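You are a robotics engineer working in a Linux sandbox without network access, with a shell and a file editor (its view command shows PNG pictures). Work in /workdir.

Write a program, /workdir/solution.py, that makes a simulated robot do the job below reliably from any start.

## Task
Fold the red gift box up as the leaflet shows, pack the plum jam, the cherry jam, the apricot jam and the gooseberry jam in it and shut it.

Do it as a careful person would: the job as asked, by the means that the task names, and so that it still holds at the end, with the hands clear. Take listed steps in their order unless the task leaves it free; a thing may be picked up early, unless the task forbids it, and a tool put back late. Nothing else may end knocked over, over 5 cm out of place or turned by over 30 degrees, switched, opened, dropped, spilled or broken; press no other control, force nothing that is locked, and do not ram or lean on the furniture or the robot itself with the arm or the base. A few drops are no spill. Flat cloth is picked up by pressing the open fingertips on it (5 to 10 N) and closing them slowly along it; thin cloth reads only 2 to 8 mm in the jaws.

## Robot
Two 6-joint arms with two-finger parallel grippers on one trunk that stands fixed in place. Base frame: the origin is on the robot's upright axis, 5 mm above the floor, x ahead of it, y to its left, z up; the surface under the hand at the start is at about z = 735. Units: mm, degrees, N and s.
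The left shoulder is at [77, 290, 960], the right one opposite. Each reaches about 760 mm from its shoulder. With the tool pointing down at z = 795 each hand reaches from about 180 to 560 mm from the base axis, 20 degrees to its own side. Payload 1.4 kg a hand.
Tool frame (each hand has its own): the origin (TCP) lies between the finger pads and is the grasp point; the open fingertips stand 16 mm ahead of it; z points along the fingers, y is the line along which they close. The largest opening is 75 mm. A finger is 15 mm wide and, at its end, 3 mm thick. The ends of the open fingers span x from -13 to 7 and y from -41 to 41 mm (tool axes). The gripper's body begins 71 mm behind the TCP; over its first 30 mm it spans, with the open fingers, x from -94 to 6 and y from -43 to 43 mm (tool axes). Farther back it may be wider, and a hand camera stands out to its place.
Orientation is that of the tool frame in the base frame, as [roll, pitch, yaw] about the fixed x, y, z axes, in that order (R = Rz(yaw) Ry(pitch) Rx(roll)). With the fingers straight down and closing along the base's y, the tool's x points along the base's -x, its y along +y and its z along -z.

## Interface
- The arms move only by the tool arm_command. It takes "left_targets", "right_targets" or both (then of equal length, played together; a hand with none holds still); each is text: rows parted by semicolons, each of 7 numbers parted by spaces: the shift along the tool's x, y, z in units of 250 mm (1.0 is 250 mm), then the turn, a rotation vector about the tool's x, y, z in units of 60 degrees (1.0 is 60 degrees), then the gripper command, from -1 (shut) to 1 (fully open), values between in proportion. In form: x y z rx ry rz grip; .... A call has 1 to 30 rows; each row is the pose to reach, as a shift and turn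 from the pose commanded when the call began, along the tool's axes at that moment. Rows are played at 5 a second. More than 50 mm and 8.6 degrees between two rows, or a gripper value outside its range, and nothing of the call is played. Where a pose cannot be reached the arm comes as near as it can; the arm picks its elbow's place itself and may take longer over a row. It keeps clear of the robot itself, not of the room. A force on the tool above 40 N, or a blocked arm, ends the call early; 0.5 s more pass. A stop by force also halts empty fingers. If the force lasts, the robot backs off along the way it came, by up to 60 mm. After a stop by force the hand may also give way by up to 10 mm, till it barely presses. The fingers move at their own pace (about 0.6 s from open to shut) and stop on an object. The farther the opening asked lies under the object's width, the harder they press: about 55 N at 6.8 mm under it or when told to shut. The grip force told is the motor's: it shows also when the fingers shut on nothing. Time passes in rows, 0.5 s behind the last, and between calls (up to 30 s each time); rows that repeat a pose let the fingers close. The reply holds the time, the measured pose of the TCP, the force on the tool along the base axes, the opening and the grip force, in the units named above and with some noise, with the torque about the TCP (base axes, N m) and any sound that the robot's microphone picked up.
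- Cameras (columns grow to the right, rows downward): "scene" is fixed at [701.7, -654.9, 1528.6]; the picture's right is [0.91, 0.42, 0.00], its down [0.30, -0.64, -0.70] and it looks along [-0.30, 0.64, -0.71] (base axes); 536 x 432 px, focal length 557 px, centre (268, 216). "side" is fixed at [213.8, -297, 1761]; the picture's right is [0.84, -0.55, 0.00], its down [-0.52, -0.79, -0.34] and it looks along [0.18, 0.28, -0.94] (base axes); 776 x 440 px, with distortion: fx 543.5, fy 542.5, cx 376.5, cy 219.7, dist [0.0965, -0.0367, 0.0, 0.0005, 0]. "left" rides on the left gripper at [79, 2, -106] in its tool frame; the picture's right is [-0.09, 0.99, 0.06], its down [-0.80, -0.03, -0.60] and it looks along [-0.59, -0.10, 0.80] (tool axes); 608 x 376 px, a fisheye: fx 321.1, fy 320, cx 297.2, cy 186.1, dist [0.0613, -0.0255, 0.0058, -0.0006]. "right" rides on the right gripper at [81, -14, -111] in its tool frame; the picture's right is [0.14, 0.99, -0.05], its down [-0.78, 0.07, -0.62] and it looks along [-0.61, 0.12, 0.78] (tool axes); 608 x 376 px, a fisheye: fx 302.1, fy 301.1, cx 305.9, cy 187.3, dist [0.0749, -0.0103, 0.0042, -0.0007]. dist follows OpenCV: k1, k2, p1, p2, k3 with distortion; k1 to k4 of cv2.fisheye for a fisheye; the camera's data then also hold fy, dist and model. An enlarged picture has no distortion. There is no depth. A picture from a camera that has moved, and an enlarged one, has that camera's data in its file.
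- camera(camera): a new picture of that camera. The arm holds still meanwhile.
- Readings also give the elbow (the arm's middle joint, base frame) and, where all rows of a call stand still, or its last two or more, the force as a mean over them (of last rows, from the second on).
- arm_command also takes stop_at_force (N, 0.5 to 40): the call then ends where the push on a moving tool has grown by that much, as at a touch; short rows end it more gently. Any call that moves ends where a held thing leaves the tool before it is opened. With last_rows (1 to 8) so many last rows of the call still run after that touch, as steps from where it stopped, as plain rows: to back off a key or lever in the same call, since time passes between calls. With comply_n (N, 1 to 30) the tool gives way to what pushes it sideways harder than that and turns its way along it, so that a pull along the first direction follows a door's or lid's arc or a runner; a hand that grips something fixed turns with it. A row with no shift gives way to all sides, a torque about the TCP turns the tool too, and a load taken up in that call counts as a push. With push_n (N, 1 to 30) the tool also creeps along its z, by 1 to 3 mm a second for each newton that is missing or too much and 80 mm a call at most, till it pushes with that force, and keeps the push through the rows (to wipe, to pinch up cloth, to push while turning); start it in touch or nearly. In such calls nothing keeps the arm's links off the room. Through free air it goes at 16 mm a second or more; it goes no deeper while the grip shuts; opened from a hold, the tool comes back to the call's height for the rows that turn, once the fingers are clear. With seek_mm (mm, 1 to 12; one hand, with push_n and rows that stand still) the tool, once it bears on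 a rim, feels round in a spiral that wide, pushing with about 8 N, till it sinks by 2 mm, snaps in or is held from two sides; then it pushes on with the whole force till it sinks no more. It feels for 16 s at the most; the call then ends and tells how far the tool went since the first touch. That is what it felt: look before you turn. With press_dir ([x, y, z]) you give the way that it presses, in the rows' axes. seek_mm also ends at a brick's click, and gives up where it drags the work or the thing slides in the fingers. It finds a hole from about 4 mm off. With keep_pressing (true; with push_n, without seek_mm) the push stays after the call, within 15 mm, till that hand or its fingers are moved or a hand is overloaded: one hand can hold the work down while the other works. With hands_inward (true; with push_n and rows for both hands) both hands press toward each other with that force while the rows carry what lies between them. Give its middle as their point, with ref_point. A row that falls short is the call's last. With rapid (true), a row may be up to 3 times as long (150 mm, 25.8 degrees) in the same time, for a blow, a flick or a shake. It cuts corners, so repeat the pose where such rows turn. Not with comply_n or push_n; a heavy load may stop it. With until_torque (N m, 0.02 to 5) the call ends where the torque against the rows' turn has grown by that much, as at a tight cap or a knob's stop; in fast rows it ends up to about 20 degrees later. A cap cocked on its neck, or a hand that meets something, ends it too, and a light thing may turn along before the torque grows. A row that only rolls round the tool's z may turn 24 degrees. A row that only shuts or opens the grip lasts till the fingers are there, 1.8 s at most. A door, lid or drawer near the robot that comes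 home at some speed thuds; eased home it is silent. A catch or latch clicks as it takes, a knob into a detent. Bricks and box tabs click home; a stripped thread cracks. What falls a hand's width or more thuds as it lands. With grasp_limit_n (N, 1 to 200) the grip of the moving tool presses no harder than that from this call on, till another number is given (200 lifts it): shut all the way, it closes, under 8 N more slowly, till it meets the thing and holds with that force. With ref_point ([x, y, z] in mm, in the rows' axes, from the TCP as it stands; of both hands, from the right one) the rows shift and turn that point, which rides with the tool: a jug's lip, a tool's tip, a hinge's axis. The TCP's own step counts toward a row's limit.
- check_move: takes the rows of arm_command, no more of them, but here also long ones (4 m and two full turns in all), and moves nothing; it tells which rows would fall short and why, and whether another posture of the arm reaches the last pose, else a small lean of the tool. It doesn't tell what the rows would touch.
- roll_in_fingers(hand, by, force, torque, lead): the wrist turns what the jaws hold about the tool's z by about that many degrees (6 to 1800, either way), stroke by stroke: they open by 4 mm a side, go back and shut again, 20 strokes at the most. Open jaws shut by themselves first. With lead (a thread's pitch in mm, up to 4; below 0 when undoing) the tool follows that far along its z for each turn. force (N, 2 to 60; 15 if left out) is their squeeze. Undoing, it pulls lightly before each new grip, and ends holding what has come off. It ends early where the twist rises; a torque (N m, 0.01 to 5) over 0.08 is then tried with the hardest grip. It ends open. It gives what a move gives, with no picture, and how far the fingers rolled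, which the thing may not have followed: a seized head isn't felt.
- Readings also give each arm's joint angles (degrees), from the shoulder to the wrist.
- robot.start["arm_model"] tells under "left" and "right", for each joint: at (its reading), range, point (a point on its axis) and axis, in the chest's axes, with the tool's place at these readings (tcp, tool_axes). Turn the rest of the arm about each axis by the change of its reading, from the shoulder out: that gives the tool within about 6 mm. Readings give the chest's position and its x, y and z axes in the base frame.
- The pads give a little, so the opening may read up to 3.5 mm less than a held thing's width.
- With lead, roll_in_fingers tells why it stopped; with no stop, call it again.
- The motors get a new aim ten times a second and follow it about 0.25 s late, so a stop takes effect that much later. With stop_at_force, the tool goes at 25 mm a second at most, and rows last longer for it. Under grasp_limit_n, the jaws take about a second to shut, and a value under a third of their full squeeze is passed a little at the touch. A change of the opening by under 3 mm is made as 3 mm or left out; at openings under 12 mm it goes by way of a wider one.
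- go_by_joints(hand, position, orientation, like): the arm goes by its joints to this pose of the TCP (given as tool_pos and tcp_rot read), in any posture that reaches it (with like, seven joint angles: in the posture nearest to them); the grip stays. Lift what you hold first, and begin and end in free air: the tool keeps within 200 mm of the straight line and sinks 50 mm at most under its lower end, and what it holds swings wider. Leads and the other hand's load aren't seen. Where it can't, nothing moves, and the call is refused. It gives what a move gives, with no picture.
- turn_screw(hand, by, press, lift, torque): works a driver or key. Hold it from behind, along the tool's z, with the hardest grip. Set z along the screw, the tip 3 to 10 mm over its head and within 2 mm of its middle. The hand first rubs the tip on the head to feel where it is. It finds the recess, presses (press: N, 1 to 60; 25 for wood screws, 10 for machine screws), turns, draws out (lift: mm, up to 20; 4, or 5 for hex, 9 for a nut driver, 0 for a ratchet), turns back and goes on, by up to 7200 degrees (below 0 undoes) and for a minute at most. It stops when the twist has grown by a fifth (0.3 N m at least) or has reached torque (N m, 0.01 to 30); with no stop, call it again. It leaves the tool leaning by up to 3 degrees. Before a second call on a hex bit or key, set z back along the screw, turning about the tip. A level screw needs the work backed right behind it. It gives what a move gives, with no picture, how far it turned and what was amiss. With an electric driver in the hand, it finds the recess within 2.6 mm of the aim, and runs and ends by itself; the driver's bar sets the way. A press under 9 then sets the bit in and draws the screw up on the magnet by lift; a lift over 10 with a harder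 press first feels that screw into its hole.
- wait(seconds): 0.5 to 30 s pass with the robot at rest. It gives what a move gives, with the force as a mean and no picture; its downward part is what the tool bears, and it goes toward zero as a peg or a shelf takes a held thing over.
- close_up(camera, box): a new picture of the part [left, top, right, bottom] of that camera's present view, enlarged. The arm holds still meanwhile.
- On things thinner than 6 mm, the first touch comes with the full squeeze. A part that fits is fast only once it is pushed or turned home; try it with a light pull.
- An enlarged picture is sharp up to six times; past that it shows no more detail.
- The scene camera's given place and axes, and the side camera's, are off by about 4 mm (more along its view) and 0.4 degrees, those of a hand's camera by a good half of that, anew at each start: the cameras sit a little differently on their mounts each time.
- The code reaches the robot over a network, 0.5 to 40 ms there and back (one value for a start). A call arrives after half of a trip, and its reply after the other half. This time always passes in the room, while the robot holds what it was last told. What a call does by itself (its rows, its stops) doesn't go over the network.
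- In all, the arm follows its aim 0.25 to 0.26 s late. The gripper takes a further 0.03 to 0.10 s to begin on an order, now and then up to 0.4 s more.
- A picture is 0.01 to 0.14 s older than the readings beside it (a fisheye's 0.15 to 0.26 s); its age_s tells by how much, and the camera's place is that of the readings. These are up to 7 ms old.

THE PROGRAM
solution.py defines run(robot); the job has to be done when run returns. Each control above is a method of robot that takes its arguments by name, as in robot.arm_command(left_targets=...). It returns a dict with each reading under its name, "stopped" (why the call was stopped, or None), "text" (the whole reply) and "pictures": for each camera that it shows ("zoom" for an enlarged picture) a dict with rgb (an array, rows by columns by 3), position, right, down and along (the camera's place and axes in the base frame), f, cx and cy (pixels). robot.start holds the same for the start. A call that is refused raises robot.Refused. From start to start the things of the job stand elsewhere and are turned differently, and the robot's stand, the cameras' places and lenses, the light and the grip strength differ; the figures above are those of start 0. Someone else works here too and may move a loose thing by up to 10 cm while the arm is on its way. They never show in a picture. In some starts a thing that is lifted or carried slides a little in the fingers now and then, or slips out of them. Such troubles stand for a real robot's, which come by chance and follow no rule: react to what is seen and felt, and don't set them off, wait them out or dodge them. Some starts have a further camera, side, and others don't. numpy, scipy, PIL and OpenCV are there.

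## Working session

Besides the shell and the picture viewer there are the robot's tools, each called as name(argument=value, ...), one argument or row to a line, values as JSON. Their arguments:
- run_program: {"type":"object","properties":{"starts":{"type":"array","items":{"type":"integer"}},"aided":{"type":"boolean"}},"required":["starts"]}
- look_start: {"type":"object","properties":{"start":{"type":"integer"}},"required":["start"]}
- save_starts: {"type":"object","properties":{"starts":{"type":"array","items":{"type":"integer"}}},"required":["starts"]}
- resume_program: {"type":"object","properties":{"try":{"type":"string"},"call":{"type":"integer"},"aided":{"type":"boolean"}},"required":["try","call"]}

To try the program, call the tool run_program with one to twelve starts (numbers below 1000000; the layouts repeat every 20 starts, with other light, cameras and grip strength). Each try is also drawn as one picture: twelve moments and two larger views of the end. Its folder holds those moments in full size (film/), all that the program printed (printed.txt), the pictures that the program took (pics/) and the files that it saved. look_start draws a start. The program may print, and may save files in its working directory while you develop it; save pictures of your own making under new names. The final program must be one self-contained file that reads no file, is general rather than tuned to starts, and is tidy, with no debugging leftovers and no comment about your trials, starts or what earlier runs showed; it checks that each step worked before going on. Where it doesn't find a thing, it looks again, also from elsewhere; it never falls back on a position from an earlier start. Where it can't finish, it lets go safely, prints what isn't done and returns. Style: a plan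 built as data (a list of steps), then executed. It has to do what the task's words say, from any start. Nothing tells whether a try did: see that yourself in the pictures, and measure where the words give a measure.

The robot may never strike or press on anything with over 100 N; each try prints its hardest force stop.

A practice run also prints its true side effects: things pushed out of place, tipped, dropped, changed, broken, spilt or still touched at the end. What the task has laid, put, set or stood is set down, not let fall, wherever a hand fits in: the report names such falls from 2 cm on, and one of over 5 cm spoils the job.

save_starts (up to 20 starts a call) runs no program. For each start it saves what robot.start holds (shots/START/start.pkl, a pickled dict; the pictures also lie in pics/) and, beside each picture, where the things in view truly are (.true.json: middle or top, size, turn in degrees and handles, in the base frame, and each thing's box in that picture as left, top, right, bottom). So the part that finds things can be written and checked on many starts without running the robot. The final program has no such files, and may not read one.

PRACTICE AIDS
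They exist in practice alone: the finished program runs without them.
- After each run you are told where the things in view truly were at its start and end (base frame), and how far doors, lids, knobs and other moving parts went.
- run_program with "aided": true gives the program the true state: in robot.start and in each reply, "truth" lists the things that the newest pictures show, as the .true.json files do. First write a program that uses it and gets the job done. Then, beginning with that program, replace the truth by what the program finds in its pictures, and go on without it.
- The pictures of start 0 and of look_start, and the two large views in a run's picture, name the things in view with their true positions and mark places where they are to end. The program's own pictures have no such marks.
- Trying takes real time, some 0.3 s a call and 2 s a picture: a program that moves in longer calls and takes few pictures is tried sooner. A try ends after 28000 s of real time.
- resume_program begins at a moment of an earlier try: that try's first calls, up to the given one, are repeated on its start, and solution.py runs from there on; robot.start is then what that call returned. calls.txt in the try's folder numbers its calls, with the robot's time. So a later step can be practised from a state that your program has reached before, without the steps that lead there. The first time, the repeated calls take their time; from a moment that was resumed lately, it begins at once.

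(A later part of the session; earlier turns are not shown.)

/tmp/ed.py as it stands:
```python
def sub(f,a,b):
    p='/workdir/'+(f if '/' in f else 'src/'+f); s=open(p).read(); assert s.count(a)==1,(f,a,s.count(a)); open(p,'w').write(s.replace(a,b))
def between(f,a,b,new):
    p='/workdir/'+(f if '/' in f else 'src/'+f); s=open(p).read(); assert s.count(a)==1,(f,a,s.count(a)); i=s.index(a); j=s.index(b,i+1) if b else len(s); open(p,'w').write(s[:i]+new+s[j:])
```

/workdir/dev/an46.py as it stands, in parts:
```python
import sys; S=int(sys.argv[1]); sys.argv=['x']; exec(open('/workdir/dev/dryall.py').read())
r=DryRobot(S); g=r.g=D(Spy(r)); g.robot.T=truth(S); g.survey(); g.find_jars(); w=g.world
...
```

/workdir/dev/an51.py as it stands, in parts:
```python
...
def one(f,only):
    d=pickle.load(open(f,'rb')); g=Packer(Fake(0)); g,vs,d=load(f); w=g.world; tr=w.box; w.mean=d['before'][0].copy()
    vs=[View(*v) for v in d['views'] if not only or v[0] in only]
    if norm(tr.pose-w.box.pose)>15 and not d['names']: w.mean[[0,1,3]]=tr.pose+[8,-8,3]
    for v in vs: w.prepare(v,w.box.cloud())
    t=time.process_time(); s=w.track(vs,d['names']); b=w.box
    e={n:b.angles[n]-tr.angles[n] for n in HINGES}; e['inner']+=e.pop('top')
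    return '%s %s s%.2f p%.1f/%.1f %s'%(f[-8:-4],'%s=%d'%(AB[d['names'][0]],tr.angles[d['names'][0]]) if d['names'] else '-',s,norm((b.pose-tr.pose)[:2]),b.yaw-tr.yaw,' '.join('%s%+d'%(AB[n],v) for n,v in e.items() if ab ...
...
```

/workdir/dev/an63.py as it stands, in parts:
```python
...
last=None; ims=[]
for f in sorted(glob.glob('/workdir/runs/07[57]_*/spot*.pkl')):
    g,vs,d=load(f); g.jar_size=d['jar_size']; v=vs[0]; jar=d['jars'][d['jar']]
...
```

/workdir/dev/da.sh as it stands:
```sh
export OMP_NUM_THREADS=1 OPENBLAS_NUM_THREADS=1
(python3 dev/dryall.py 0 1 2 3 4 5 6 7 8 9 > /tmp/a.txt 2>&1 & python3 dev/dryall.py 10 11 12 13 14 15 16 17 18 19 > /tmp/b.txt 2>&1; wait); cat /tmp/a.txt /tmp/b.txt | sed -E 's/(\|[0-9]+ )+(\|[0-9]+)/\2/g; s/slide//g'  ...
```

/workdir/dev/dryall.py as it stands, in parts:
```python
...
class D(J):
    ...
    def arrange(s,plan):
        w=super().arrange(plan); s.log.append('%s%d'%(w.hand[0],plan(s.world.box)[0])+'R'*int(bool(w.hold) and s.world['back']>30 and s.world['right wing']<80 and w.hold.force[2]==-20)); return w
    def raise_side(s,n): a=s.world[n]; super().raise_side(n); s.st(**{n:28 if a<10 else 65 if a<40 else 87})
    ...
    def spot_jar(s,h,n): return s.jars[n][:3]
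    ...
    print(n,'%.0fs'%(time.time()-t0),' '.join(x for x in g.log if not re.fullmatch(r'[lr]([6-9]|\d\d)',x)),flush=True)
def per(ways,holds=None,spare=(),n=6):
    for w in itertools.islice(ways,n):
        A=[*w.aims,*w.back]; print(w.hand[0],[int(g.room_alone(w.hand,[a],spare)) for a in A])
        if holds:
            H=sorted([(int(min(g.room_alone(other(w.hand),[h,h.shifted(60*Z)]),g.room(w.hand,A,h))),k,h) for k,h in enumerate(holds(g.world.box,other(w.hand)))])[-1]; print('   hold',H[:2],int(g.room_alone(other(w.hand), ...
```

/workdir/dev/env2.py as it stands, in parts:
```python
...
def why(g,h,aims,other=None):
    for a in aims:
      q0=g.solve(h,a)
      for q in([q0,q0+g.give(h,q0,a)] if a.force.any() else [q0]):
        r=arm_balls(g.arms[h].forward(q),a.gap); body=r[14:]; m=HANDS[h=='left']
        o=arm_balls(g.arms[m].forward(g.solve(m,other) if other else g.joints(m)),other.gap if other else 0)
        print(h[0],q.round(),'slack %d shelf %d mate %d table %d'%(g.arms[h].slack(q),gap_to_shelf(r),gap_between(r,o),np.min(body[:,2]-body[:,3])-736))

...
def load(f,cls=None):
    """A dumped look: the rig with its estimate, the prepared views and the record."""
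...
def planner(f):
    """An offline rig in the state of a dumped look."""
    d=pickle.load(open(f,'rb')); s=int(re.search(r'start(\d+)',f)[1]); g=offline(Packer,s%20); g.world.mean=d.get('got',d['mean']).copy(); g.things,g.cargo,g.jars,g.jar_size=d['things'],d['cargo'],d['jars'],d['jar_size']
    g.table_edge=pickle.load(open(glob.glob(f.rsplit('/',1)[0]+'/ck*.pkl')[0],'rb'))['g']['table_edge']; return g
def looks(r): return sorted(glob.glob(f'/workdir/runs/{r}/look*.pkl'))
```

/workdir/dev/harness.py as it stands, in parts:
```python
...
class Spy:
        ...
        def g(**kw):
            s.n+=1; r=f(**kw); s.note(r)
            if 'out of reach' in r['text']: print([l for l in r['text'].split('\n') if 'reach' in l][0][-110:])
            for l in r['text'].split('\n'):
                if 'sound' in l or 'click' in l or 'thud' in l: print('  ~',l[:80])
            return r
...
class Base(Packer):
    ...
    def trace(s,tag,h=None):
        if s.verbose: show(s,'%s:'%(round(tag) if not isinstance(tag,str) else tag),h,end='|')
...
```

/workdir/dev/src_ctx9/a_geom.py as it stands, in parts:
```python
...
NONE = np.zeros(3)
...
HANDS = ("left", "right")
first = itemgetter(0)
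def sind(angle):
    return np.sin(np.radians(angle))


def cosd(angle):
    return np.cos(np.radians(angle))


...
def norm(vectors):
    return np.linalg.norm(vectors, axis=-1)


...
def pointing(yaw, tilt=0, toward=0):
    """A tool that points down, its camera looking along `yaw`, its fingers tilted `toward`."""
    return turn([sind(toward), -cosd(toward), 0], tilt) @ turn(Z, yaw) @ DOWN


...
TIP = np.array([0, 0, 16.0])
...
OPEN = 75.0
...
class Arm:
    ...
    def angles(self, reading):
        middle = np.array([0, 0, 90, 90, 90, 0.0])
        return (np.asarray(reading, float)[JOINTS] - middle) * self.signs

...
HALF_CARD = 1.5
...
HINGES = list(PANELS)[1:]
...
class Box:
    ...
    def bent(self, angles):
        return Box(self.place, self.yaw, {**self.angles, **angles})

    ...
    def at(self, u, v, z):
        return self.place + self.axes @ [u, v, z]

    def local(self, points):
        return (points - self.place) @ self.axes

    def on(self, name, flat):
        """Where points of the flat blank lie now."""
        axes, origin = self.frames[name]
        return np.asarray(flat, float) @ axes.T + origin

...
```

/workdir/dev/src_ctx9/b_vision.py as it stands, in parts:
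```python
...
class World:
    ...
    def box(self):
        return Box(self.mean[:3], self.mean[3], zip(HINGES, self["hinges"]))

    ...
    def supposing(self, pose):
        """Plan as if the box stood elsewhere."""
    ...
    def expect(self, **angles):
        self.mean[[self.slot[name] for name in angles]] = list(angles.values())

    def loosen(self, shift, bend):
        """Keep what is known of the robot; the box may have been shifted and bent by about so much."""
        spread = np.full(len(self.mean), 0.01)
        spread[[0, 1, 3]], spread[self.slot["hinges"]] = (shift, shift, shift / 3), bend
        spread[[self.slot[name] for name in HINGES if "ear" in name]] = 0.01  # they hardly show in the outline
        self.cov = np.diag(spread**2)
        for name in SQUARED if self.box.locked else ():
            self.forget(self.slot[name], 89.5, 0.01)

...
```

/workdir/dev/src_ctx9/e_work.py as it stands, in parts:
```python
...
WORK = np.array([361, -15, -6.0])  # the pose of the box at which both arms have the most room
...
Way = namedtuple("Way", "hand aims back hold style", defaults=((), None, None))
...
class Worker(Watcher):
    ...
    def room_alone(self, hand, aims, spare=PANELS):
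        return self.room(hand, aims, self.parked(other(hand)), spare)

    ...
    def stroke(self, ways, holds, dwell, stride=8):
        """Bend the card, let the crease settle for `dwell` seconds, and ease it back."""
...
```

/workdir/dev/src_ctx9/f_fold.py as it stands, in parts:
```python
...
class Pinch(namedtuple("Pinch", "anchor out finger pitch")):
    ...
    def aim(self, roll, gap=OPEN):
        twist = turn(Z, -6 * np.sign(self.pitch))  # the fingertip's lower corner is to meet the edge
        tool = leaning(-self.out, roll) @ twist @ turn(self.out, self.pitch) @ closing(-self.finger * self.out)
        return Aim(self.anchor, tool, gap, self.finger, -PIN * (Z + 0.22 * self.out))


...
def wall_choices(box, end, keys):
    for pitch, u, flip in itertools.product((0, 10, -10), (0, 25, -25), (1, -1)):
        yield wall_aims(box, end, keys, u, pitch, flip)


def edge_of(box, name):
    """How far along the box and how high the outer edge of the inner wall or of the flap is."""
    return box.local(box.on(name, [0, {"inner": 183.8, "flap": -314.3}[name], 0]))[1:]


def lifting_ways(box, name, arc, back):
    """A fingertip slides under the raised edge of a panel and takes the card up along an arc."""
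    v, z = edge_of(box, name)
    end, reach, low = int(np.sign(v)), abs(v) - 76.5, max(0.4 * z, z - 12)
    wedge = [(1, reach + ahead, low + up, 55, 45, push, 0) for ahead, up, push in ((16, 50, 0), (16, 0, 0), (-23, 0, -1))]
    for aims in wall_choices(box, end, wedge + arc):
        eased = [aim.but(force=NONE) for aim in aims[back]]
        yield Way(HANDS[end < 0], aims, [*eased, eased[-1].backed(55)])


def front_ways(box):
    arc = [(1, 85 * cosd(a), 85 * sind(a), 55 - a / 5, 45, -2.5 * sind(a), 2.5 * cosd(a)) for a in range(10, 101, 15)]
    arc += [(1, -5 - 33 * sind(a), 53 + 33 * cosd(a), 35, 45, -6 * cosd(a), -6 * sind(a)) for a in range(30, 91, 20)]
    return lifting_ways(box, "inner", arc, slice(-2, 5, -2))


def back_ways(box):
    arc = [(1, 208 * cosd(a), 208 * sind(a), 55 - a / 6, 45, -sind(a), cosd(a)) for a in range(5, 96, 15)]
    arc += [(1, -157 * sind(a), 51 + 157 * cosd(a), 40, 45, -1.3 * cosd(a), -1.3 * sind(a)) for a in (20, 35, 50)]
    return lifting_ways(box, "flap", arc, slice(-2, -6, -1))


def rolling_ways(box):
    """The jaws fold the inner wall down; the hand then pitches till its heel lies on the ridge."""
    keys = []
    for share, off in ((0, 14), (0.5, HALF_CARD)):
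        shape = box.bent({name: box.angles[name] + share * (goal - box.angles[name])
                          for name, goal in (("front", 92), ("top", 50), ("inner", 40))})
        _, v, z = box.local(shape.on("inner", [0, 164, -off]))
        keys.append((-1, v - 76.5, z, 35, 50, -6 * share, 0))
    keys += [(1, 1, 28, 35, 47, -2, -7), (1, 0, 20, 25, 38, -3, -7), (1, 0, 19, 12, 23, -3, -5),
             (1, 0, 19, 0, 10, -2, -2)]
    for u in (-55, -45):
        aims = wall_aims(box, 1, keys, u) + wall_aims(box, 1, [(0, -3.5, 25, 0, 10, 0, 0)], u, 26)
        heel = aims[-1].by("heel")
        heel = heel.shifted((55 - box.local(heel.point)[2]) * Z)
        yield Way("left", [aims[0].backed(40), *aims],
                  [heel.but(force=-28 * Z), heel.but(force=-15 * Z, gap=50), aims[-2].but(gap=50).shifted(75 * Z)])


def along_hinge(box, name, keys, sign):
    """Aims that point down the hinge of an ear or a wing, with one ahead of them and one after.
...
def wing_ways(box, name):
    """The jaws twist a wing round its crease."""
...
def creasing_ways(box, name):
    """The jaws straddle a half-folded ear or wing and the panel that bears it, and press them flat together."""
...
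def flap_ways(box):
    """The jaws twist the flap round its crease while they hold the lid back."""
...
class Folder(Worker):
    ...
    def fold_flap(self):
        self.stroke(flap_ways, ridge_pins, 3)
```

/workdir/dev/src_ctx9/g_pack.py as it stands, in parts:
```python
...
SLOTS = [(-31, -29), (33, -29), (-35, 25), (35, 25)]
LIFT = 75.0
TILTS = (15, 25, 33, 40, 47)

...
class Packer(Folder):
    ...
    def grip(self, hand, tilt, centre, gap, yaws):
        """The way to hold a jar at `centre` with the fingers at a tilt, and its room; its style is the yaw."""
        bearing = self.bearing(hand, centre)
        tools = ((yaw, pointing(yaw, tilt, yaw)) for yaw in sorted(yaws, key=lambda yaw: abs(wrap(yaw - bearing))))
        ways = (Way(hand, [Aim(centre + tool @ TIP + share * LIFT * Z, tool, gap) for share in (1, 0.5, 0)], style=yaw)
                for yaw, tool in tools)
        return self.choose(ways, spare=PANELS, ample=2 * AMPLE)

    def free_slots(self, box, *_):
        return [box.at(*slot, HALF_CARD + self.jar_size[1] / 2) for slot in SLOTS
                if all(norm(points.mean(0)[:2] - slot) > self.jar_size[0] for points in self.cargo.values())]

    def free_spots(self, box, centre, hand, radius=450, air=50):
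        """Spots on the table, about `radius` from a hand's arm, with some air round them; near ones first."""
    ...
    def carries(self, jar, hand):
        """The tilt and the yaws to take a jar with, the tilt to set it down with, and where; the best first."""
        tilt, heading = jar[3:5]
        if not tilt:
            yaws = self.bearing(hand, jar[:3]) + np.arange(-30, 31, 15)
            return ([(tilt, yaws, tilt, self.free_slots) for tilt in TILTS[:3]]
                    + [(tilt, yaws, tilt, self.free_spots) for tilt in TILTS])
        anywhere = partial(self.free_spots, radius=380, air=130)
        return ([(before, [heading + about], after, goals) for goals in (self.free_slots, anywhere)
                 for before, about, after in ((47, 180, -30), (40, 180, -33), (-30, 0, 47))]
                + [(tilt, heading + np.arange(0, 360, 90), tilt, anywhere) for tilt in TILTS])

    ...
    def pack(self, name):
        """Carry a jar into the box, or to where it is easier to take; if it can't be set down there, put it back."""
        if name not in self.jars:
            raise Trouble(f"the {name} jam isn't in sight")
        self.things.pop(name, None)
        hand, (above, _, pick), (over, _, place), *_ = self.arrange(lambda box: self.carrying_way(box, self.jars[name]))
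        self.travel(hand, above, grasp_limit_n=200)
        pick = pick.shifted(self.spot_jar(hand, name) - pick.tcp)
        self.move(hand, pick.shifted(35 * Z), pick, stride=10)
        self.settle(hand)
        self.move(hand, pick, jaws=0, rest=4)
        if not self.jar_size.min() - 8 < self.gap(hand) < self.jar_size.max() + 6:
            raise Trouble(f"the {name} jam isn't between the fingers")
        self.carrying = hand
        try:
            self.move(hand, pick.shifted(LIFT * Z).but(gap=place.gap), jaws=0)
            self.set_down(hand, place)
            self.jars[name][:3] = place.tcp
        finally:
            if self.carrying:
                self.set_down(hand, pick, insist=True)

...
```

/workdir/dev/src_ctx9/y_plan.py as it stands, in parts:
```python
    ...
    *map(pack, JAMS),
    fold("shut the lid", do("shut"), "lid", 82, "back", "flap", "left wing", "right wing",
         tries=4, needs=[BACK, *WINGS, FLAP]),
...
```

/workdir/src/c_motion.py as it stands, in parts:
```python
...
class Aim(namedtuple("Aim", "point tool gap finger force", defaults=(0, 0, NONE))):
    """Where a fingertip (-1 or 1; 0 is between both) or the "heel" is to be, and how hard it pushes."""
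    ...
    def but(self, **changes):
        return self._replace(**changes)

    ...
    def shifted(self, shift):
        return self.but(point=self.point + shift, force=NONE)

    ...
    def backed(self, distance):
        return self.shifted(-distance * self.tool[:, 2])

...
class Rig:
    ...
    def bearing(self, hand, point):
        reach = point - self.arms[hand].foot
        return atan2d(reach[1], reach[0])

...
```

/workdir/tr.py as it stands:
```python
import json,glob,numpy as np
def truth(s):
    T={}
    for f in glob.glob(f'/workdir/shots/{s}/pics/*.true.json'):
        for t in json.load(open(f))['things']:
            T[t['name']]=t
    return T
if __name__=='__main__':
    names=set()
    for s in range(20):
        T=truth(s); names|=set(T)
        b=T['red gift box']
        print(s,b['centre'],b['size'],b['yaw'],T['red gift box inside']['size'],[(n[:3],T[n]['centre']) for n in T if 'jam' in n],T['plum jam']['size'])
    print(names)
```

```bash
cd /workdir && cat > /tmp/e.py <<'EOF'
exec(open('/workdir/ed.py').read())
between('g_pack.py','    def free_slots(','    def free_spots(','''    def free_slots(self, box, *_):
        """For each slot, the nearest spot in the box that is clear of the packed jars; the least shifted first."""
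        width, height = self.jar_size
        spots = np.array([spot for spot in itertools.product(range(-55, 56, 2), range(-41, 38, 2))
                          if all(norm(points.mean(0)[:2] - spot) > width + 10 for points in self.cargo.values())])
        shifts = cdist(SLOTS, spots.reshape(-1, 2))
        return [box.at(*spots[row.argmin()], HALF_CARD + height / 2)
                for row in sorted(filter(len, shifts), key=lambda row: row.min() // 15)]

''')
EOF
python3 /tmp/e.py
(CAL=077_start21 sh dev/da.sh > /tmp/da21.txt 2>&1 &) 
for r in 17 35 33; do echo "--- $r"; awk '/^== 15/,/^== 16/' runs/077_start$r/log.txt | grep -a "^look" | cut -c1-220; done; cat dev/an51.py
```

```text
--- 17
look front=89 top=90 s 0.94 p0.5/-0.0 RW+18 
look box=361,61,-1 back=41 lid=25 flap=55 s 0.92 p0.9/0.0 RW+26 RESCUE 
--- 35
look front=89 back=38 lid=23 flap=54 s 0.75 p0.9/0.8 back-28 lid+38 flap-47 LW-3 RESCUE 
--- 33
look front=89 top=88 back=39 lid=24 flap=54 s 0.78 p1.9/0.6 back-16 lid+23 flap-23 
look box=379,-22,4 front=89 top=88 lid=21 flap=59 s 0.90 p1.1/-0.3 
look front=89 lid=21 flap=58 s 0.89 p1.5/-0.2 
look front=89 top=89 lid=21 s 0.90 p1.7/-0.1 
look front=89 top=89 inner=91 lid=21 flap=59 s 0.89 p1.8/-0.0 
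look box=378,-21,4 front=89 inner=91 lid=21 s 0.89 p0.8/0.0 
look front=89 top=89 lid=21 flap=58 s 0.89 p1.1/0.1 
exec(open('/workdir/dev/env2.py').read())
AB={n:(''.join(w[0] for w in n.split()).upper() if ' ' in n else n) for n in HINGES}
def one(f,only):
    d=pickle.load(open(f,'rb')); g=Packer(Fake(0)); g,vs,d=load(f); w=g.world; tr=w.box; w.mean=d['before'][0].copy()
    vs=[View(*v) for v in d['views'] if not only or v[0] in only]
    if norm(tr.pose-w.box.pose)>15 and not d['names']: w.mean[[0,1,3]]=tr.pose+[8,-8,3]
    for v in vs: w.prepare(v,w.box.cloud())
    t=time.process_time(); s=w.track(vs,d['names']); b=w.box
    e={n:b.angles[n]-tr.angles[n] for n in HINGES}; e['inner']+=e.pop('top')
    return '%s %s s%.2f p%.1f/%.1f %s'%(f[-8:-4],'%s=%d'%(AB[d['names'][0]],tr.angles[d['names'][0]]) if d['names'] else '-',s,norm((b.pose-tr.pose)[:2]),b.yaw-tr.yaw,' '.join('%s%+d'%(AB[n],v) for n,v in e.items() if abs(v)>3.5))
if __name__=='__main__':
    r=sys.argv[1]; only=sys.argv[2].split(',') if len(sys.argv)>2 and sys.argv[2] else None
    print(r,' | '.join(one(f,only) for f in sorted(glob.glob(f'runs/{r}/look*.pkl'))[int(sys.argv[3]):] if pickle.load(open(f,'rb'))['names']))
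```

```bash
cd /workdir && cat > /tmp/e.py <<'EOF'
exec(open('/workdir/ed.py').read())
sub('b_vision.py','''        spread[[self.slot[name] for name in HINGES if "ear" in name]] = 0.01  # they hardly show in the outline
''','''        spread[[self.slot[name] for name in HINGES if name.endswith(("ear", "wing"))]] = 0.01  # rarely in the outline
''')
sub('f_fold.py','''        self.stroke(flap_ways, ridge_pins, 3)
''','''        self.stroke(flap_ways, ridge_pins, 3)
        self.world.expect(flap=53)
''')
EOF
python3 /tmp/e.py
cat > dev/an65.py <<'EOF'
exec(open('/workdir/dev/an51.py').read().split("if __name__")[0].replace("w.mean=d['before'][0].copy()","w.mean=d['before'][0].copy(); d['names'][:1]==('flap',) and w.expect(flap=float(sys.argv[2]))"))
for f in sorted(glob.glob('runs/07[0-7]_*/look*.pkl')):
    d=pickle.load(open(f,'rb'))
    if d['names'][:1]==(sys.argv[1],): print(f[5:16],one(f,None),flush=True)
EOF
OMP_NUM_THREADS=1 python3 dev/an65.py flap 53; cat /tmp/da21.txt
```

```text
070_start1/ 0927 flap=55 s0.81 p1.5/-0.8 
070_start2/ 0773 flap=54 s0.89 p0.1/0.3 
071_start12 1119 flap=55 s0.76 p1.1/-0.3 
071_start12 1348 flap=45 s0.84 p0.6/-0.3 flap-4
071_start15 0932 flap=55 s0.87 p1.3/0.0 
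071_start6/ 1093 flap=55 s0.78 p0.6/0.3 
072_start2/ 1056 flap=54 s0.91 p0.4/-0.5 LBE-4
075_start0/ 1113 flap=56 s0.89 p1.6/0.6 
075_start29 1047 flap=55 s0.90 p2.2/-1.0 RW+7
075_start4/ 1091 flap=54 s0.93 p1.5/0.0 
075_start7/ 1190 flap=53 s0.92 p1.4/-0.2 
077_start17 0974 flap=55 s0.92 p0.9/0.0 RW+18
077_start21 1040 flap=54 s0.94 p0.4/-0.2 
077_start31 1108 flap=50 s0.89 p0.7/-0.2 lid+3
077_start33 0984 flap=54 s0.88 p1.7/0.7 
077_start34 1075 flap=55 s0.92 p1.3/0.1 
077_start35 0868 flap=54 s0.89 p1.0/0.8 
```

```bash
cd /workdir && cat > dev/an66.py <<'EOF'
exec(open('/workdir/dev/an51.py').read().split("if __name__")[0].replace("w.mean=d['before'][0].copy()","w.mean=d['got'].copy(); w.expect(flap=53); d['names']=('flap','back','lid')"))
for r in sorted(glob.glob('runs/07[57]_*')):
    L=[f for f in sorted(glob.glob(r+'/look*.pkl')) if pickle.load(open(f,'rb'))['names'][:1]==('right wing',)]
    if L: print(r[5:],one(L[-1],None),flush=True)
EOF
OMP_NUM_THREADS=1 python3 dev/an66.py; cat /tmp/da21.txt
```

```text
075_start0 1084 flap=15 s0.87 p1.1/0.4 
075_start11 1079 flap=3 s0.85 p0.7/0.0 
075_start29 1017 flap=13 s0.90 p1.8/-0.1 RW+6
075_start4 1065 flap=8 s0.93 p2.3/-0.2 
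075_start7 1126 flap=4 s0.94 p0.9/-0.3 
077_start17 0925 flap=20 s0.95 p0.6/-0.2 RW+12
077_start21 1014 flap=1 s0.94 p1.4/-0.3 
077_start31 1079 flap=13 s0.88 p0.7/-0.2 
077_start33 0954 flap=0 s0.90 p1.4/0.6 
077_start34 1049 flap=18 s0.93 p1.4/0.0 
077_start35 0838 flap=0 s0.90 p0.9/0.7 
```

```bash
cd /workdir && sed -n 60,153p src/a_geom.py; cat /tmp/da21.txt
```

```text
def pointing(yaw, tilt=0, toward=0):
    """A tool that points down, its camera looking along `yaw`, its fingers tilted `toward`."""
    return turn([sind(toward), -cosd(toward), 0], tilt) @ turn(Z, yaw) @ DOWN


def closing(along):
    """A tool that points down and closes along a level direction."""
    return np.column_stack([np.cross(Z, along), along, -Z])


def leaning(toward, angle):
    """The turn that leans the body of an upright tool toward a level direction."""
    return turn(np.cross(Z, toward), angle)


def twist(axis, point):
    """The motion of one degree about a line, as (shift of the origin, turn)."""
    return np.radians(np.r_[np.cross(point, axis), axis])


def free_moves(axes, point):
    return [np.r_[axis, NONE] for axis in axes.T] + [twist(axis, point) for axis in axes.T]


class Camera:
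    """The lens and the place of the camera that took a picture."""

    def __init__(self, picture):
        self.place = np.array(picture["position"], float)
        self.axes = np.array([picture["right"], picture["down"], picture["along"]], float).T
        self.focal = np.array([picture["f"], picture.get("fy", picture["f"])], float)
        self.centre = np.array([picture["cx"], picture["cy"]], float) - 0.5
        self.dist = None if picture.get("dist") is None else np.array(picture["dist"], float)
        self.fisheye = picture.get("model") == "fisheye"
        self.size = np.array(picture["rgb"].shape[1::-1])

    def project(self, points):
        x, y, z = np.moveaxis((np.asarray(points) - self.place) @ self.axes, -1, 0)
        if self.fisheye:
            radius = np.hypot(x, y) + 1e-9
            angle = np.minimum(np.arctan2(radius, z), 1.5)
            scale = angle * np.polyval(np.r_[self.dist[::-1], 1], angle**2) / radius
            a, b = x * scale, y * scale
        else:
            a, b = x / np.maximum(z, 1), y / np.maximum(z, 1)
            if self.dist is not None:
                k1, k2, p1, p2, k3 = self.dist
                r2 = np.minimum(a * a + b * b, 1)
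                scale = 1 + r2 * (k1 + r2 * (k2 + r2 * k3))
                a, b = (a * scale + 2 * p1 * a * b + p2 * (r2 + 2 * a * a),
                        b * scale + p1 * (r2 + 2 * b * b) + 2 * p2 * a * b)
        return np.stack([a, b], -1) * self.focal + self.centre

    def rays(self, pixels):
        flat = ((np.asarray(pixels, float) - self.centre) / self.focal).reshape(-1, 1, 2)
        if self.dist is not None:
            undistort = cv2.fisheye.undistortPoints if self.fisheye else cv2.undistortPoints
            flat = undistort(flat, np.eye(3), self.dist)
        rays = unit(np.c_[flat[:, 0], np.ones(len(flat))]) @ self.axes.T
        return rays.reshape(np.shape(pixels)[:-1] + (3,))


# ---------------------------------------------------------------- the arms

SHELF = np.array([[-160.0, -425, 800], [160, 425, 860]])  # the slab that carries both arms
MAST = np.array([[-20.0, 0, z, 45] for z in range(880, 1700, 50)])
JOINTS = [0, 1, 3, 4, 5, 6]
STIFFNESS = np.array([80, 80, 80, 10, 10, 10.0])  # N m per radian
FRICTION_LAG = np.array([0.27, 0.28, 0.28, 0.62, 0.72, 0.72])
LOAD_LAG = np.array([0.095, 0.095, 0.095, 0.25, 0.25, 0.25])  # per N m on the motor
UPPER_ARM, FOREARM, WRIST_DROP = 264.0, np.array([245.0, 0, 60]), 74.0
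WRIST = np.array([-44.0, 0, -166.3])  # where the last two axes meet, in the tool frame
LINK_MASS = np.array([1.2, 0.85, 0.46, 0.35, 0.7])
TIP = np.array([0, 0, 16.0])
HEEL = np.array([-87.0, 0, -71])  # the far edge of the gripper's body
OPEN = 75.0
# Balls (x, y, z, radius) that cover a finger, the gripper's body and the wrist motor.
FINGER_BALLS = np.array([[1, 1, 11, 5], [-3, 2, 0, 7], [-9, 3, -12, 10], [-3, 9, -28, 11],
                         [-28, 5, -32, 11], [-6, 16, -48, 15], [-62, 10, -52, 14]], float)
BODY_BALLS = np.array([[-14, 30, -72, 22], [-14, -30, -72, 22], [-80, 32, -70, 22],
                       [-80, -32, -70, 22], [-44, 0, -112, 36], [40, 0, -112, 12],
                       [89, 0, -116, 22], [-40, 0, -174, 38]], float)
MOTOR_BALLS = np.array([[68, 0, 0, 35], [64, 0, 26, 34], [10, 0, 68, 48]], float)
FINGER_HULL = np.array([[7, 0, 16], [-4, 0, 16], [7, 2, 16], [7, 8, -10], [7, 29, -48], [7, 29, -60],
                        [7, 0, -60], [-45, 0, -30], [-97, 0, -48], [-97, 29, -52]], float)
FINGER_PLANES = [ConvexHull(part).equations for part in (
    [[7, 0, 16], [-4, 0, 16], [7, 3, 16], [-4, 2, 16], [7, 0, -10], [7, 8, -10], [-27, 0, -10], [-27, 6, -10]],
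    [[7, 0, -10], [7, 8, -10], [-27, 0, -10], [-27, 6, -10], [7, 0, -30], [7, 19, -30], [-45, 0, -30], [-45, 12, -30]],
    [[7, 0, -30], [7, 19, -30], [-45, 0, -30], [-45, 12, -30], *itertools.product((7, -97), (0, 29), (-48, -90))])]

Frames = namedtuple("Frames", "tcp tool axes points wrist")
```

```bash
cd /workdir && sed -n 250,391p src/a_geom.py
```

```text
    return min(np.min(fingers, initial=99), np.min(cdist(points, body[:, :3]) - body[:, 3], initial=99))


def gap_to_shelf(balls):
    outside = np.maximum(SHELF[0] - balls[:, :3], balls[:, :3] - SHELF[1])
    return np.min(norm(np.maximum(outside, 0)) + np.minimum(outside.max(1), 0) - balls[:, 3])


# ---------------------------------------------------------------- the box

HALF_CARD = 1.5
# A panel hinges on its parent along the line through `pivot`; flat, it reaches out along `out`.
Panel = namedtuple("Panel", "parent pivot out outline")


def mirrored(half):
    return half + [(-u, v) for u, v in reversed(half)]


def make_panels():
    panels = {
        "floor": Panel(None, NONE, X, mirrored([(91.5, -76.6), (91.5, 76.5)])),
        "front": Panel("floor", 76.5 * Y, Y, mirrored([(93.2, 76.5), (93.2, 127.6)])),
        "top": Panel("front", 127.6 * Y, Y, mirrored([(89.2, 127.6), (89.2, 134.2)])),
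        "inner": Panel("top", 134.2 * Y, Y, mirrored([(89, 134.2), (86, 183.8), (67, 183.8), (65, 186.7),
                                                      (35, 186.7), (33, 183.8)])),
        "back": Panel("floor", -76.6 * Y, -Y, mirrored([(91.7, -127.8), (91.7, -76.6)])),
        "lid": Panel("back", -127.8 * Y, -Y, mirrored([(88, -270.7), (88, -127.8)])),
        "flap": Panel("lid", -270.7 * Y, -Y, mirrored([(70.5, -314.3), (82.3, -270.7)])),
    }
    side = [(91.5, -74), (142.8, -74), (142.8, 74), (91.5, 74)]
    ear = [(95, 73.2), (141, 73.2), (141, 114), (131, 132.7), (95, 132.7)]
    wing = [(87, -264.8), (129.7, -248.7), (129.7, -181.5), (118.5, -160), (112, -150), (104, -141.5),
            (94, -135.7), (87, -134.5)]
    for name, s in (("left", 1), ("right", -1)):
        def placed(outline, t=1):
            return [(s * u, t * v) for u, v in outline][::s * t]
        panels[f"{name} side"] = Panel("floor", 91.5 * s * X, s * X, placed(side))
        panels[f"{name} front ear"] = Panel(f"{name} side", 73.2 * Y, Y, placed(ear))
        panels[f"{name} back ear"] = Panel(f"{name} side", -73.2 * Y, -Y, placed(ear, -1))
        panels[f"{name} wing"] = Panel("lid", 87 * s * X, s * X, placed(wing))
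    return panels


def rim_points(panel, spacing=4.0):
    """Points along a flat panel's outline, with the outward direction at each."""
    corners = np.c_[panel.outline, np.zeros(len(panel.outline))]
    points, outward = [], []
    for a, b in zip(corners, np.roll(corners, -1, 0)):
        count = int(norm(b - a) / spacing)
        points += [a + (b - a) * (k + 0.5) / count for k in range(count)]
        outward += [np.cross(unit(b - a), Z)] * count
    return np.array(points), np.array(outward)


def face_points(panel, spacing=12.0):
    outline = np.array(panel.outline, np.float32)
    grid = itertools.product(*(np.linspace(a + 3, b - 3, max(1, round((b - a) / spacing)))
                               for a, b in zip(outline.min(0), outline.max(0))))
    return np.array([(u, v, 0) for u, v in grid if cv2.pointPolygonTest(outline, (u, v), True) > 2])


PANELS = make_panels()
HINGES = list(PANELS)[1:]
WALLS = [name for name in PANELS if "side" in name or "ear" in name]
SQUARED = ["front", "top", "inner", *(name for name in WALLS if "back" not in name)]  # by the locked front wall
RIMS = {name: rim_points(panel) for name, panel in PANELS.items()}
FACES = {name: face_points(panel) for name, panel in PANELS.items()}
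BOUNDS = {name: ConvexHull(panel.outline).equations for name, panel in PANELS.items()}


def lineage(name):
    """The hinges between the floor and a panel."""
    return [] if name == "floor" else lineage(PANELS[name].parent) + [name]


def borne_by(hinges):
    """The panels that some hinges move, and the others."""
    moved = [name for name in PANELS if set(lineage(name)) & set(hinges)]
    return moved, [name for name in PANELS if name not in moved]


class Box:
    """The box at one place with its hinges at given angles."""

    def __init__(self, place, yaw, angles):
        self.place, self.yaw, self.angles = np.array(place, float), float(yaw), dict(angles)
        self.pose, self.axes = np.r_[self.place[:2], yaw], turn(Z, yaw)
        self.locked = self.angles["front"] > 80
        self.frames = {"floor": (self.axes, self.place)}
        for name in HINGES:
            panel = PANELS[name]
            axes, origin = self.frames[panel.parent]
            bent = axes @ turn((panel.out[1], -panel.out[0], 0), self.angles[name])
            self.frames[name] = (bent, origin + (axes - bent) @ panel.pivot)

    def bent(self, angles):
        return Box(self.place, self.yaw, {**self.angles, **angles})

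    def moved(self, pose):
        return Box([*pose[:2], self.place[2]], pose[2], self.angles)

    def at(self, u, v, z):
        return self.place + self.axes @ [u, v, z]

    def local(self, points):
        return (points - self.place) @ self.axes

    def on(self, name, flat):
        """Where points of the flat blank lie now."""
        axes, origin = self.frames[name]
        return np.asarray(flat, float) @ axes.T + origin

    def hinge(self, name):
        panel = PANELS[name]
        return self.frames[name][0] @ np.cross(panel.out, Z), self.on(name, panel.pivot)

    def cloud(self, names=PANELS):
        return np.vstack([self.on(name, FACES[name]) for name in names])

    def rims(self, names):
        """Points along the outlines of some panels, with the outward direction and the normal at each."""
        parts = [(self.on(name, points), outward @ axes.T, np.tile(axes[:, 2], (len(points), 1)))
                 for name in names for (points, outward), (axes, _) in [(RIMS[name], self.frames[name])]]
        return [np.vstack(part) for part in zip(*parts)]

    def hit(self, eye, rays, names=PANELS):
        """How far rays go till they meet a panel."""
        reach = np.full(rays.shape[:-1], 1e4)
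        for name in names:
            axes, origin = self.frames[name]
            start, ways = (eye - origin) @ axes, rays @ axes
            far = -start[2] / (ways[..., 2] + 1e-9)
            flat = start[:2] + far[..., None] * ways[..., :2]
            inside = np.all(flat @ BOUNDS[name][:, :2].T + BOUNDS[name][:, 2] < 1, -1)
            reach = np.where(inside & (far > 0), np.minimum(far, reach), reach)
        return reach

    def standing(self, names=PANELS):
        points = self.cloud(["floor", *names])
        return points[points[:, 2] > self.place[2] + 5]
```

```bash
cd /workdir && cat > /tmp/e.py <<'EOF'
exec(open('/workdir/ed.py').read())
between('f_fold.py','def edge_of(','def rolling_ways(','''def edge_of(box, name):
    """How far along the box and how high the outer edge of the inner wall, the lid or the flap is."""
    return box.local(box.on(name, [0, {"inner": 183.8, "lid": -270.7, "flap": -314.3}[name], 0]))[1:]


def lifting_ways(box, name, arc, back):
    """A fingertip slides under the raised edge of a panel and takes the card up along the rest of an arc."""
    (v, z), gap = edge_of(box, name), arc[0][4]
    end, reach, low = int(np.sign(v)), abs(v) - 76.5, max(0.4 * z, z - 12)
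    wedge = [(1, reach + ahead, low + up, 55, gap, push, 0)
             for ahead, up, push in ((16, 50, 0), (16, 0, 0), (-23, 0, -1))]
    for aims in wall_choices(box, end, [*wedge, *itertools.dropwhile(lambda key: key[2] < low - 15, arc)]):
        eased = [aim.but(force=NONE) for aim in aims[back]]
        yield Way(HANDS[end < 0], aims, [*eased, eased[-1].backed(55)])


def front_ways(box):
    arc = [(1, 85 * cosd(a), 85 * sind(a), 55 - a / 5, 45, -2.5 * sind(a), 2.5 * cosd(a)) for a in range(10, 101, 15)]
    arc += [(1, -5 - 33 * sind(a), 53 + 33 * cosd(a), 35, 45, -6 * cosd(a), -6 * sind(a)) for a in range(30, 91, 20)]
    return lifting_ways(box, "inner", arc, slice(-2, -9, -2))


def back_ways(box):
    """The jaws take the back up by the flap; once that is folded, the shut hand lifts the lid instead."""
    name, reach, gap = ("flap", 157, 45) if box.angles["flap"] < 35 else ("lid", 120, 0)
    arc = [(1, (51 + reach) * cosd(a), (51 + reach) * sind(a), 55 - a / 6, gap, -sind(a), cosd(a))
           for a in range(5, 96, 15)]
    arc += [(1, -reach * sind(a), 51 + reach * cosd(a), 40, gap, -1.3 * cosd(a), -1.3 * sind(a)) for a in (20, 35, 50)]
    return lifting_ways(box, name, arc, slice(-2, -6, -1))


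''')
EOF
python3 /tmp/e.py; cat /tmp/da21.txt; for r in 33 34; do grep -ao "\[ck [0-9]* 1[2-5]\]" runs/077_start$r/log.txt | tr '\n' ' '; echo; done; awk '/^== 14/,/^== 15/' runs/077_start33/log.txt | cut -c1-900
```

```text
[ck 704 12] [ck 790 13] [ck 954 14] [ck 1188 15] 
[ck 900 12] [ck 963 13] [ck 1049 14] [ck 1075 15] 
== 14 fold the right wing in
:  r(-107,-164,131 g75)|:  r(-107,-179,122 g75)|: back=38 r(-103,-172,126 g52)|: back=37 RW=12 r(-108,-169,126 g36)|: back=33 RW=48 r(-105,-158,132 g19)|: back=35 RW=92 r(-85,-148,139 g5)|: RW=102 r(-78,-148,140 g5)|: box=363,-22,-13 back=36 lid=21 RW=110 r(-74,-148,139 g6)|
look back=38 lid=20 RW=62 s 0.86 p1.3/-0.0 
slide [369. -15.  -6.]: |: box=364,-23,-12 front=90 inner=94 back=39 l(-1,75,27 g9)|: box=366,-19,-9 l(0,76,26 g9)|: box=368,-18,-7 l(0,76,26 g9)|
look top=85 s 0.89 p1.0/-0.0 
: back=28 r(-153,-165,133 g45)|: back=32 r(-115,-161,130 g42)|: back=35 lid=23 flap=25 r(-50,-164,130 g39)|: box=369,-18,-7 back=40 lid=20 flap=5 r(-52,-172,126 g2)|
look back=39 flap=14 s 0.89 p1.6/0.1 
: back=25 r(-155,-164,134 g45)|: back=28 r(-115,-161,131 g42)|: box=376,-20,0 back=23 r(-118,-156,132 g39)|: box=377,-21,1 back=24 RW=59 r(-120,-163,127 g0)|
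look box=377,-20,1 back=39 lid=23 flap=-1 LW=98 RW=62 s 0.89 p1.6/0.5 
:  r(-146,-163,130 g45)|: back=35 RW=70 r(-117,-161,131 g42)|: box=378,-21,2 back=33 flap=-5 RW=107 r(-89,-157,135 g37)|: box=379,-22,3 back=31 flap=-8 r(-92,-158,133 g34)|
look back=39 lid=24 flap=-1 RW=62 s 0.90 p1.1/0.2 
:  r(-145,-162,130 g44)|: back=37 RW=69 r(-117,-161,132 g41)|: box=380,-22,3 back=32 lid=30 RW=122 r(-72,-158,136 g39)|: back=36 lid=29 flap=0 RW=172 r(-68,-166,133 g6)|
look back=38 lid=24 RW=98 s 0.90 p1.5/0.6 
cpu 17 [ck 954 14]

== 15 fold the flap in
```

```bash
cd /workdir && cat > /tmp/e.py <<'EOF'
exec(open('/workdir/ed.py').read())
between('f_fold.py','def creasing_ways(','def flap_ways(','''def creasing_ways(box, name):
    """The jaws straddle a half-folded ear or wing and the panel that bears it, and press them flat together."""
    length, pushes, headings, gap = (43, (3, 0.6), [0], 64) if "wing" in name else (60, (0, 0), [0, 20], 44)
    tip = length * cosd(box.angles[name]) + 10
    for (sign, push), heading in itertools.product(zip((-1, 1), pushes), headings):
        deep, inside = -45 - 13 * sign, 14 + 0.32 * length - heading / 5
        keys = [(heading, gap, tip + 2.5 + 2.5 * sign, inside), (heading, gap, 0, inside), (0, 38, deep + 2, 29, push),
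                (0, 0, deep, HALF_CARD, push / 2), (0, 70, deep, 63)]
        aims = along_hinge(box, name, keys, sign)
        yield Way("right", aims[:-2], aims[-2:])


''')
EOF
python3 /tmp/e.py; sleep 120; cat /tmp/da21.txt; cat /tmp/a.txt /tmp/b.txt | wc -l
```

```text
0 32s |2 (361,-15,-6) |6 r5 |20
1 43s |2 (309,-135,-6) (337,-15,-6) |3 (361,-15,-6) |18 r5 |20
2 26s |2 (361,-15,-6) |20
3 46s |2 (369,-55,-6) r3 r3 |4 (361,-15,-12) |9 l5 |14 r4 |15 r3 |16 r5 |20 r1
4 20s |2 (304,98,-6) (361,-15,-6) |20
5 22s |2 (335,-51,-6) |3 (361,-15,-6) |16 r3 |20
6 20s |2 (361,-15,-6) |17 r5 |20
7 21s |2 (341,108,-6) (361,-15,-6) |3 l5 |20
8 20s |2 (361,-15,-6) |16 r2 |19 r4 |20
9 21s |2 (355,-14,-6) |19 r5 |20
10 24s |2 (361,-15,-6) |20
11 34s |2 (284,-33,-6) (369,-15,-6) r1 |4 l5 |16 r1 |20
12 32s |2 (361,-55,-6) |4 (361,-15,-6) |20
13 34s |2 (361,-15,-6) |20
14 28s |2 (361,-15,-6) |4 l0 |18 l2 |20
15 23s |2 (361,-15,-6) |20
16 21s |9 l2 |13 (361,-15,-6) |20
17 58s |2 (361,-15,-6) |10 r2 |16 r5 |17 (353,-95,-18) (361,-15,-6) |20
18 21s |2 (361,-15,-6) |20
19 20s |2 (361,-15,-6) |20
20
```

```bash
cd /workdir && CAL=077_start33 sh dev/da.sh
```

```text
0 21s |2 (353,-15,-6) |3 l2 |13 r4 |20
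1 31s |2 (309,-135,-6) (337,-15,-6) |3 (361,-15,-6) |13 (361,-15,-12) |14 (361,-15,-6) |18 r5 |20
2 23s |2 (361,-15,-6) |13 r3 (361,-15,-12) |14 r2 |15 r5 |20
3 29s |2 (369,-55,-6) r3 r3 |4 (361,-15,-12) |9 l4 |14 (361,-15,-6) |16 r4 |20
4 19s |2 (304,98,-6) (361,-15,-6) |13 r1 |20
5 23s |2 (335,-51,-6) |3 (361,-15,-6) |13 (361,-15,-12) |14 (361,-15,-6) |16 r3 |20
6 20s |2 (361,-15,-6) |13 r0 |17 r5 |20
7 22s |2 (341,108,-6) (361,-15,-6) |13 r1 (361,-15,-12) |14 r4 |15 r3 |20
8 23s |2 (361,-15,-6) |13 r5 (361,-15,-12) |14 r0 |16 r5 |19 r3 |20
9 20s |2 (355,-14,-6) |3 l4 |13 r4 (361,-15,-12) |14 r3 |15 r4 |20
10 21s |2 (361,-15,-6) |13 r3 (361,-15,-12) |14 r2 |15 r5 |20
11 26s |2 (284,-33,-6) (369,-15,-6) r1 |4 l5 |13 (361,-15,-12) |14 (361,-15,-6) |16 l3 |20
12 24s |2 (361,-55,-6) |9 (361,-15,-6) |13 r4 (361,-15,-12) |14 r1 |20
13 180s |2 (421,-75,-6) (361,-15,-6) |13 r2 (361,-15,-12) |14 r3 |15 r4 |19 the arms have no room for it FAIL
14 20s |2 (361,-15,-6) |4 l0 |13 r1 |18 l2 |20
15 22s |2 (361,-15,-6) |13 r2 |16 r5 |20
16 19s |9 l1 |13 (361,-15,-6) r0 |20
17 20s |2 (361,-15,-6) |10 r3 |13 r3 (361,-15,-12) |14 r2 |15 r5 |17 r3 |20
18 20s |2 (361,-15,-6) |13 r1 |20
19 22s |2 (361,-15,-6) |13 r3 (361,-15,-12) |14 r2 |15 r5 |20
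```

```bash
cd /workdir && cat > dev/an67.py <<'EOF'
exec(open('/workdir/dev/env2.py').read())
f=looks('077_start33')[-1]; g=planner(f); print(g.jars,{n:p.mean(0) for n,p in g.cargo.items()},g.world.box.pose)
n=list(g.jars)[0]; jar=g.jars[n]; g.things.pop(n,0)
print({k:np.round(t['centre']) for k,t in truth(13).items() if 'jam' in k})
for h in HANDS:
    for before,yaws,after,goals in g.carries(jar,h):
        r,p=g.grip(h,before,jar[:3],OPEN,yaws); G=goals(g.world.box,jar[:3],h)
        print(h,before,round(r),[(np.round(x[:2]).tolist(),round(g.grip(h,after,x,53,g.bearing(h,x)+np.arange(-120,121,15))[0])) for x in G] if r>0 else '')
    for t in (47,55,62):
        b=g.bearing(h,jar[:3]); tool=pointing(b,t,b); A=[Aim(jar[:3]+tool@TIP+s*LIFT*Z,tool,OPEN) for s in (1,0)]; why(g,h,A); print(t,[g.room_alone(h,[a]) for a in A])
EOF
python3 dev/an67.py
```

```text
{'gooseberry': array([670.8, -42.1, 775.1,   0. ,   0. ,  42.4,  41.6])} {'plum': array([34.2, -9.1, 31.7]), 'cherry': array([-34.6, -34.7,  31.1]), 'apricot': array([-39. ,  22.1,  33.4])} [381.  -17.8   4.1]
{'plum jam': array([ 645., -130.,  775.]), 'cherry jam': array([ 621., -183.,  775.]), 'apricot jam': array([ 591., -260.,  775.]), 'gooseberry jam': array([670., -44., 775.])}
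left 15 0 
left 25 0 
left 33 0 
left 15 0 
left 25 0 
left 33 0 
left 40 0 
left 47 0 
l [ 28.  81. -76. -49.  -2.   3.] slack -14 shelf 45 mate 415 table 99
l [ 28.  89. -76. -56.  -2.   3.] slack -14 shelf 45 mate 413 table 30
47 [np.float64(-32.41427489170127), np.float64(-32.41427489170127)]
l [ 28.  83. -76. -59.  -2.   3.] slack -14 shelf 45 mate 414 table 82
l [ 28.  91. -76. -67.  -2.   3.] slack -14 shelf 45 mate 413 table 8
55 [np.float64(-32.41427489170127), np.float64(-32.41427489170127)]
l [ 28.  72. -49. -82.  -2.   3.] slack 12 shelf 45 mate 417 table 64
l [ 28.  81. -49. -90.  -2.   3.] slack 13 shelf 45 mate 413 table -10
62 [np.float64(21.463763924799977), np.float64(-19.709273247472424)]
right 15 0 
right 25 0 
right 33 0 
right 15 0 
right 25 0 
right 33 0 
right 40 0 
right 47 0 
r [-23.  74. -63. -56.  -2.  -1.] slack -1 shelf 45 mate 444 table 103
r [-24.  78. -53. -69.  -2.  -1.] slack 8 shelf 45 mate 441 table 28
47 [np.float64(-6.858219220885843), np.float64(9.721876285271644)]
r [-23.  63. -36. -80.  -2.  -1.] slack 26 shelf 45 mate 444 table 82
r [-24.  71. -33. -90.  -2.  -1.] slack 28 shelf 45 mate 442 table 7
55 [np.float64(29.100000000000023), np.float64(-1.961536496580493)]
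r [-23.  59. -23. -96.  -2.  -1.] slack 38 shelf 45 mate 443 table 63
r [ -24.   69.  -23. -105.   -2.   -1.] slack 38 shelf 45 mate 441 table -11
62 [np.float64(29.100000000000023), np.float64(-19.713979381601348)]
```

```bash
cd /workdir && cat > /tmp/e.py <<'EOF'
exec(open('/workdir/ed.py').read())
sub('g_pack.py','TILTS = (15, 25, 33, 40, 47)','TILTS = (15, 25, 33, 40, 47, 52, 57)')
sub('g_pack.py','''        bearing = self.bearing(hand, centre)
        tools =''','''        bearing = self.bearing(hand, centre)
        centre = centre + 9 * Z * (tilt > 50)  # keeps the hand's camera off the table
        tools =''')
sub('g_pack.py','''[(tilt, yaws, tilt, self.free_spots) for tilt in TILTS])''','''[(tilt, yaws, min(tilt, 52), self.free_spots) for tilt in TILTS])''')
sub('g_pack.py','''pick.shifted(self.spot_jar(hand, name) - pick.tcp)''','''pick.shifted(self.spot_jar(hand, name) - self.jars[name][:3])''')
EOF
python3 /tmp/e.py; python3 dev/an67.py | grep -E "^(left|right)"; cat > dev/an68.py <<'EOF'
exec(open('/workdir/dev/env2.py').read())
src=open('/workdir/dev/dryall.py').read(); exec(src[src.index('def per('):])
L=[f for f in looks('077_start33') if pickle.load(open(f,'rb'))['names'][:1]==('left wing',)]
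g=planner(L[0]); print(g.world.box.pose,g.world['left wing'])
for p in (WORK,[361,-15,-12]):
  with g.world.supposing(p) as b:
    print(p); per(wing_ways(b,'left wing'),firm_pins,n=1); per(creasing_ways(b,'left wing'),firm_pins,n=1); per(itertools.islice(creasing_ways(b.bent({'right wing':60}),'right wing'),1,2),firm_pins)
EOF
python3 dev/an68.py
```

```text
left 15 0 
left 25 0 
left 33 0 
left 15 0 
left 25 0 
left 33 0 
left 40 0 
left 47 0 
left 52 0 
left 57 0 
right 15 0 
right 25 0 
right 33 0 
right 15 0 
right 25 0 
right 33 0 
right 40 0 
right 47 0 
right 52 15 [([510.0, -300.0], 7)]
right 57 2 [([510.0, -300.0], 7)]
[362.8 -19.  -12.2] 52.285630009585276
[361. -15.  -6.]
r [9, 29, 29, 29, 29, 29, 29, 29, 28, 29, 29, 29, 14]
   hold (9, 86) 12 [9, 29, 29, 29, 29, 26, 21, 19, 23, 17, 17, 17, 14]
r [0, 29, 29, 29, 29, 29, 19]
   hold (0, 116) 4 [0, 29, 29, 29, 29, 29, 19]
r [8, 11, 28, 29, 29, 29, 29]
   hold (8, 96) 8 [8, 11, 28, 29, 29, 29, 29]
[361, -15, -12]
r [23, 29, 29, 29, 29, 29, 29, 29, 29, 29, 29, 29, 25]
   hold (19, 31) 19 [23, 29, 29, 29, 29, 29, 29, 29, 29, 29, 29, 29, 25]
r [17, 29, 29, 29, 29, 29, 29]
   hold (17, 31) 19 [17, 29, 29, 29, 29, 29, 29]
r [25, -4, 29, 29, 29, 29, 29]
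   hold (-4, 116) 4 [25, -4, 29, 29, 29, 29, 29]
```

```bash
cd /workdir && cat > /tmp/e.py <<'EOF'
exec(open('/workdir/ed.py').read())
between('f_fold.py','def creasing_ways(','def flap_ways(','''def creasing_ways(box, name):
    """The jaws straddle a half-folded ear or wing and the panel that bears it, and press them flat together."""
    length, styles = (43, [(-1, 44, 3), (1, 64, 0.6)]) if "wing" in name else (60, [(-1, 44, 0), (1, 44, 0)])
    tip = length * cosd(box.angles[name]) + 10
    for sign, gap, push in styles:
        for heading in (0, 20) if gap < 50 else (0,):  # wide jaws pass on both sides of the flap
            deep, inside = -45 - 13 * sign, 14 + 0.32 * length - heading / 5
            keys = [(heading, gap, tip + 2.5 + 2.5 * sign, inside), (heading, gap, 0, inside),
                    (0, 38, deep + 2, 29, push), (0, 0, deep, HALF_CARD, push / 2), (0, 70, deep, 63)]
            aims = along_hinge(box, name, keys, sign)
            yield Way("right", aims[:-2], aims[-2:])


''')
EOF
python3 /tmp/e.py
cat > mk.sh <<'EOF'
if [ -z "$1" ]; then cat src/*.py | grep -v "self.trace(" > solution.py; else cat src/[a-y]_*.py dev/harness.py dev/$1.py > solution.py; fi
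python3 -m py_compile solution.py
EOF
export OMP_NUM_THREADS=1; (CAL=077_start33 python3 dev/dryall.py 13 2 & CAL=077_start34 python3 dev/dryall.py 13 14; wait) | sed -E 's/(\|[0-9]+ )+(\|[0-9]+)/\2/g; s/slide//g'; sh mk.sh x7
```

```text
13 25s |2 (421,-75,-6) (361,-15,-6) |3 r4 |9 l4 |13 r1 |20
13 26s |2 (421,-75,-6) (361,-15,-6) |13 r2 (361,-15,-12) |14 r3 |15 r4 |20
14 22s |2 (361,-15,-6) |3 r4 |4 l0 |9 l4 |18 l2 |20
2 23s |2 (361,-15,-6) |13 r3 (361,-15,-12) |14 r2 |15 r5 |20
```

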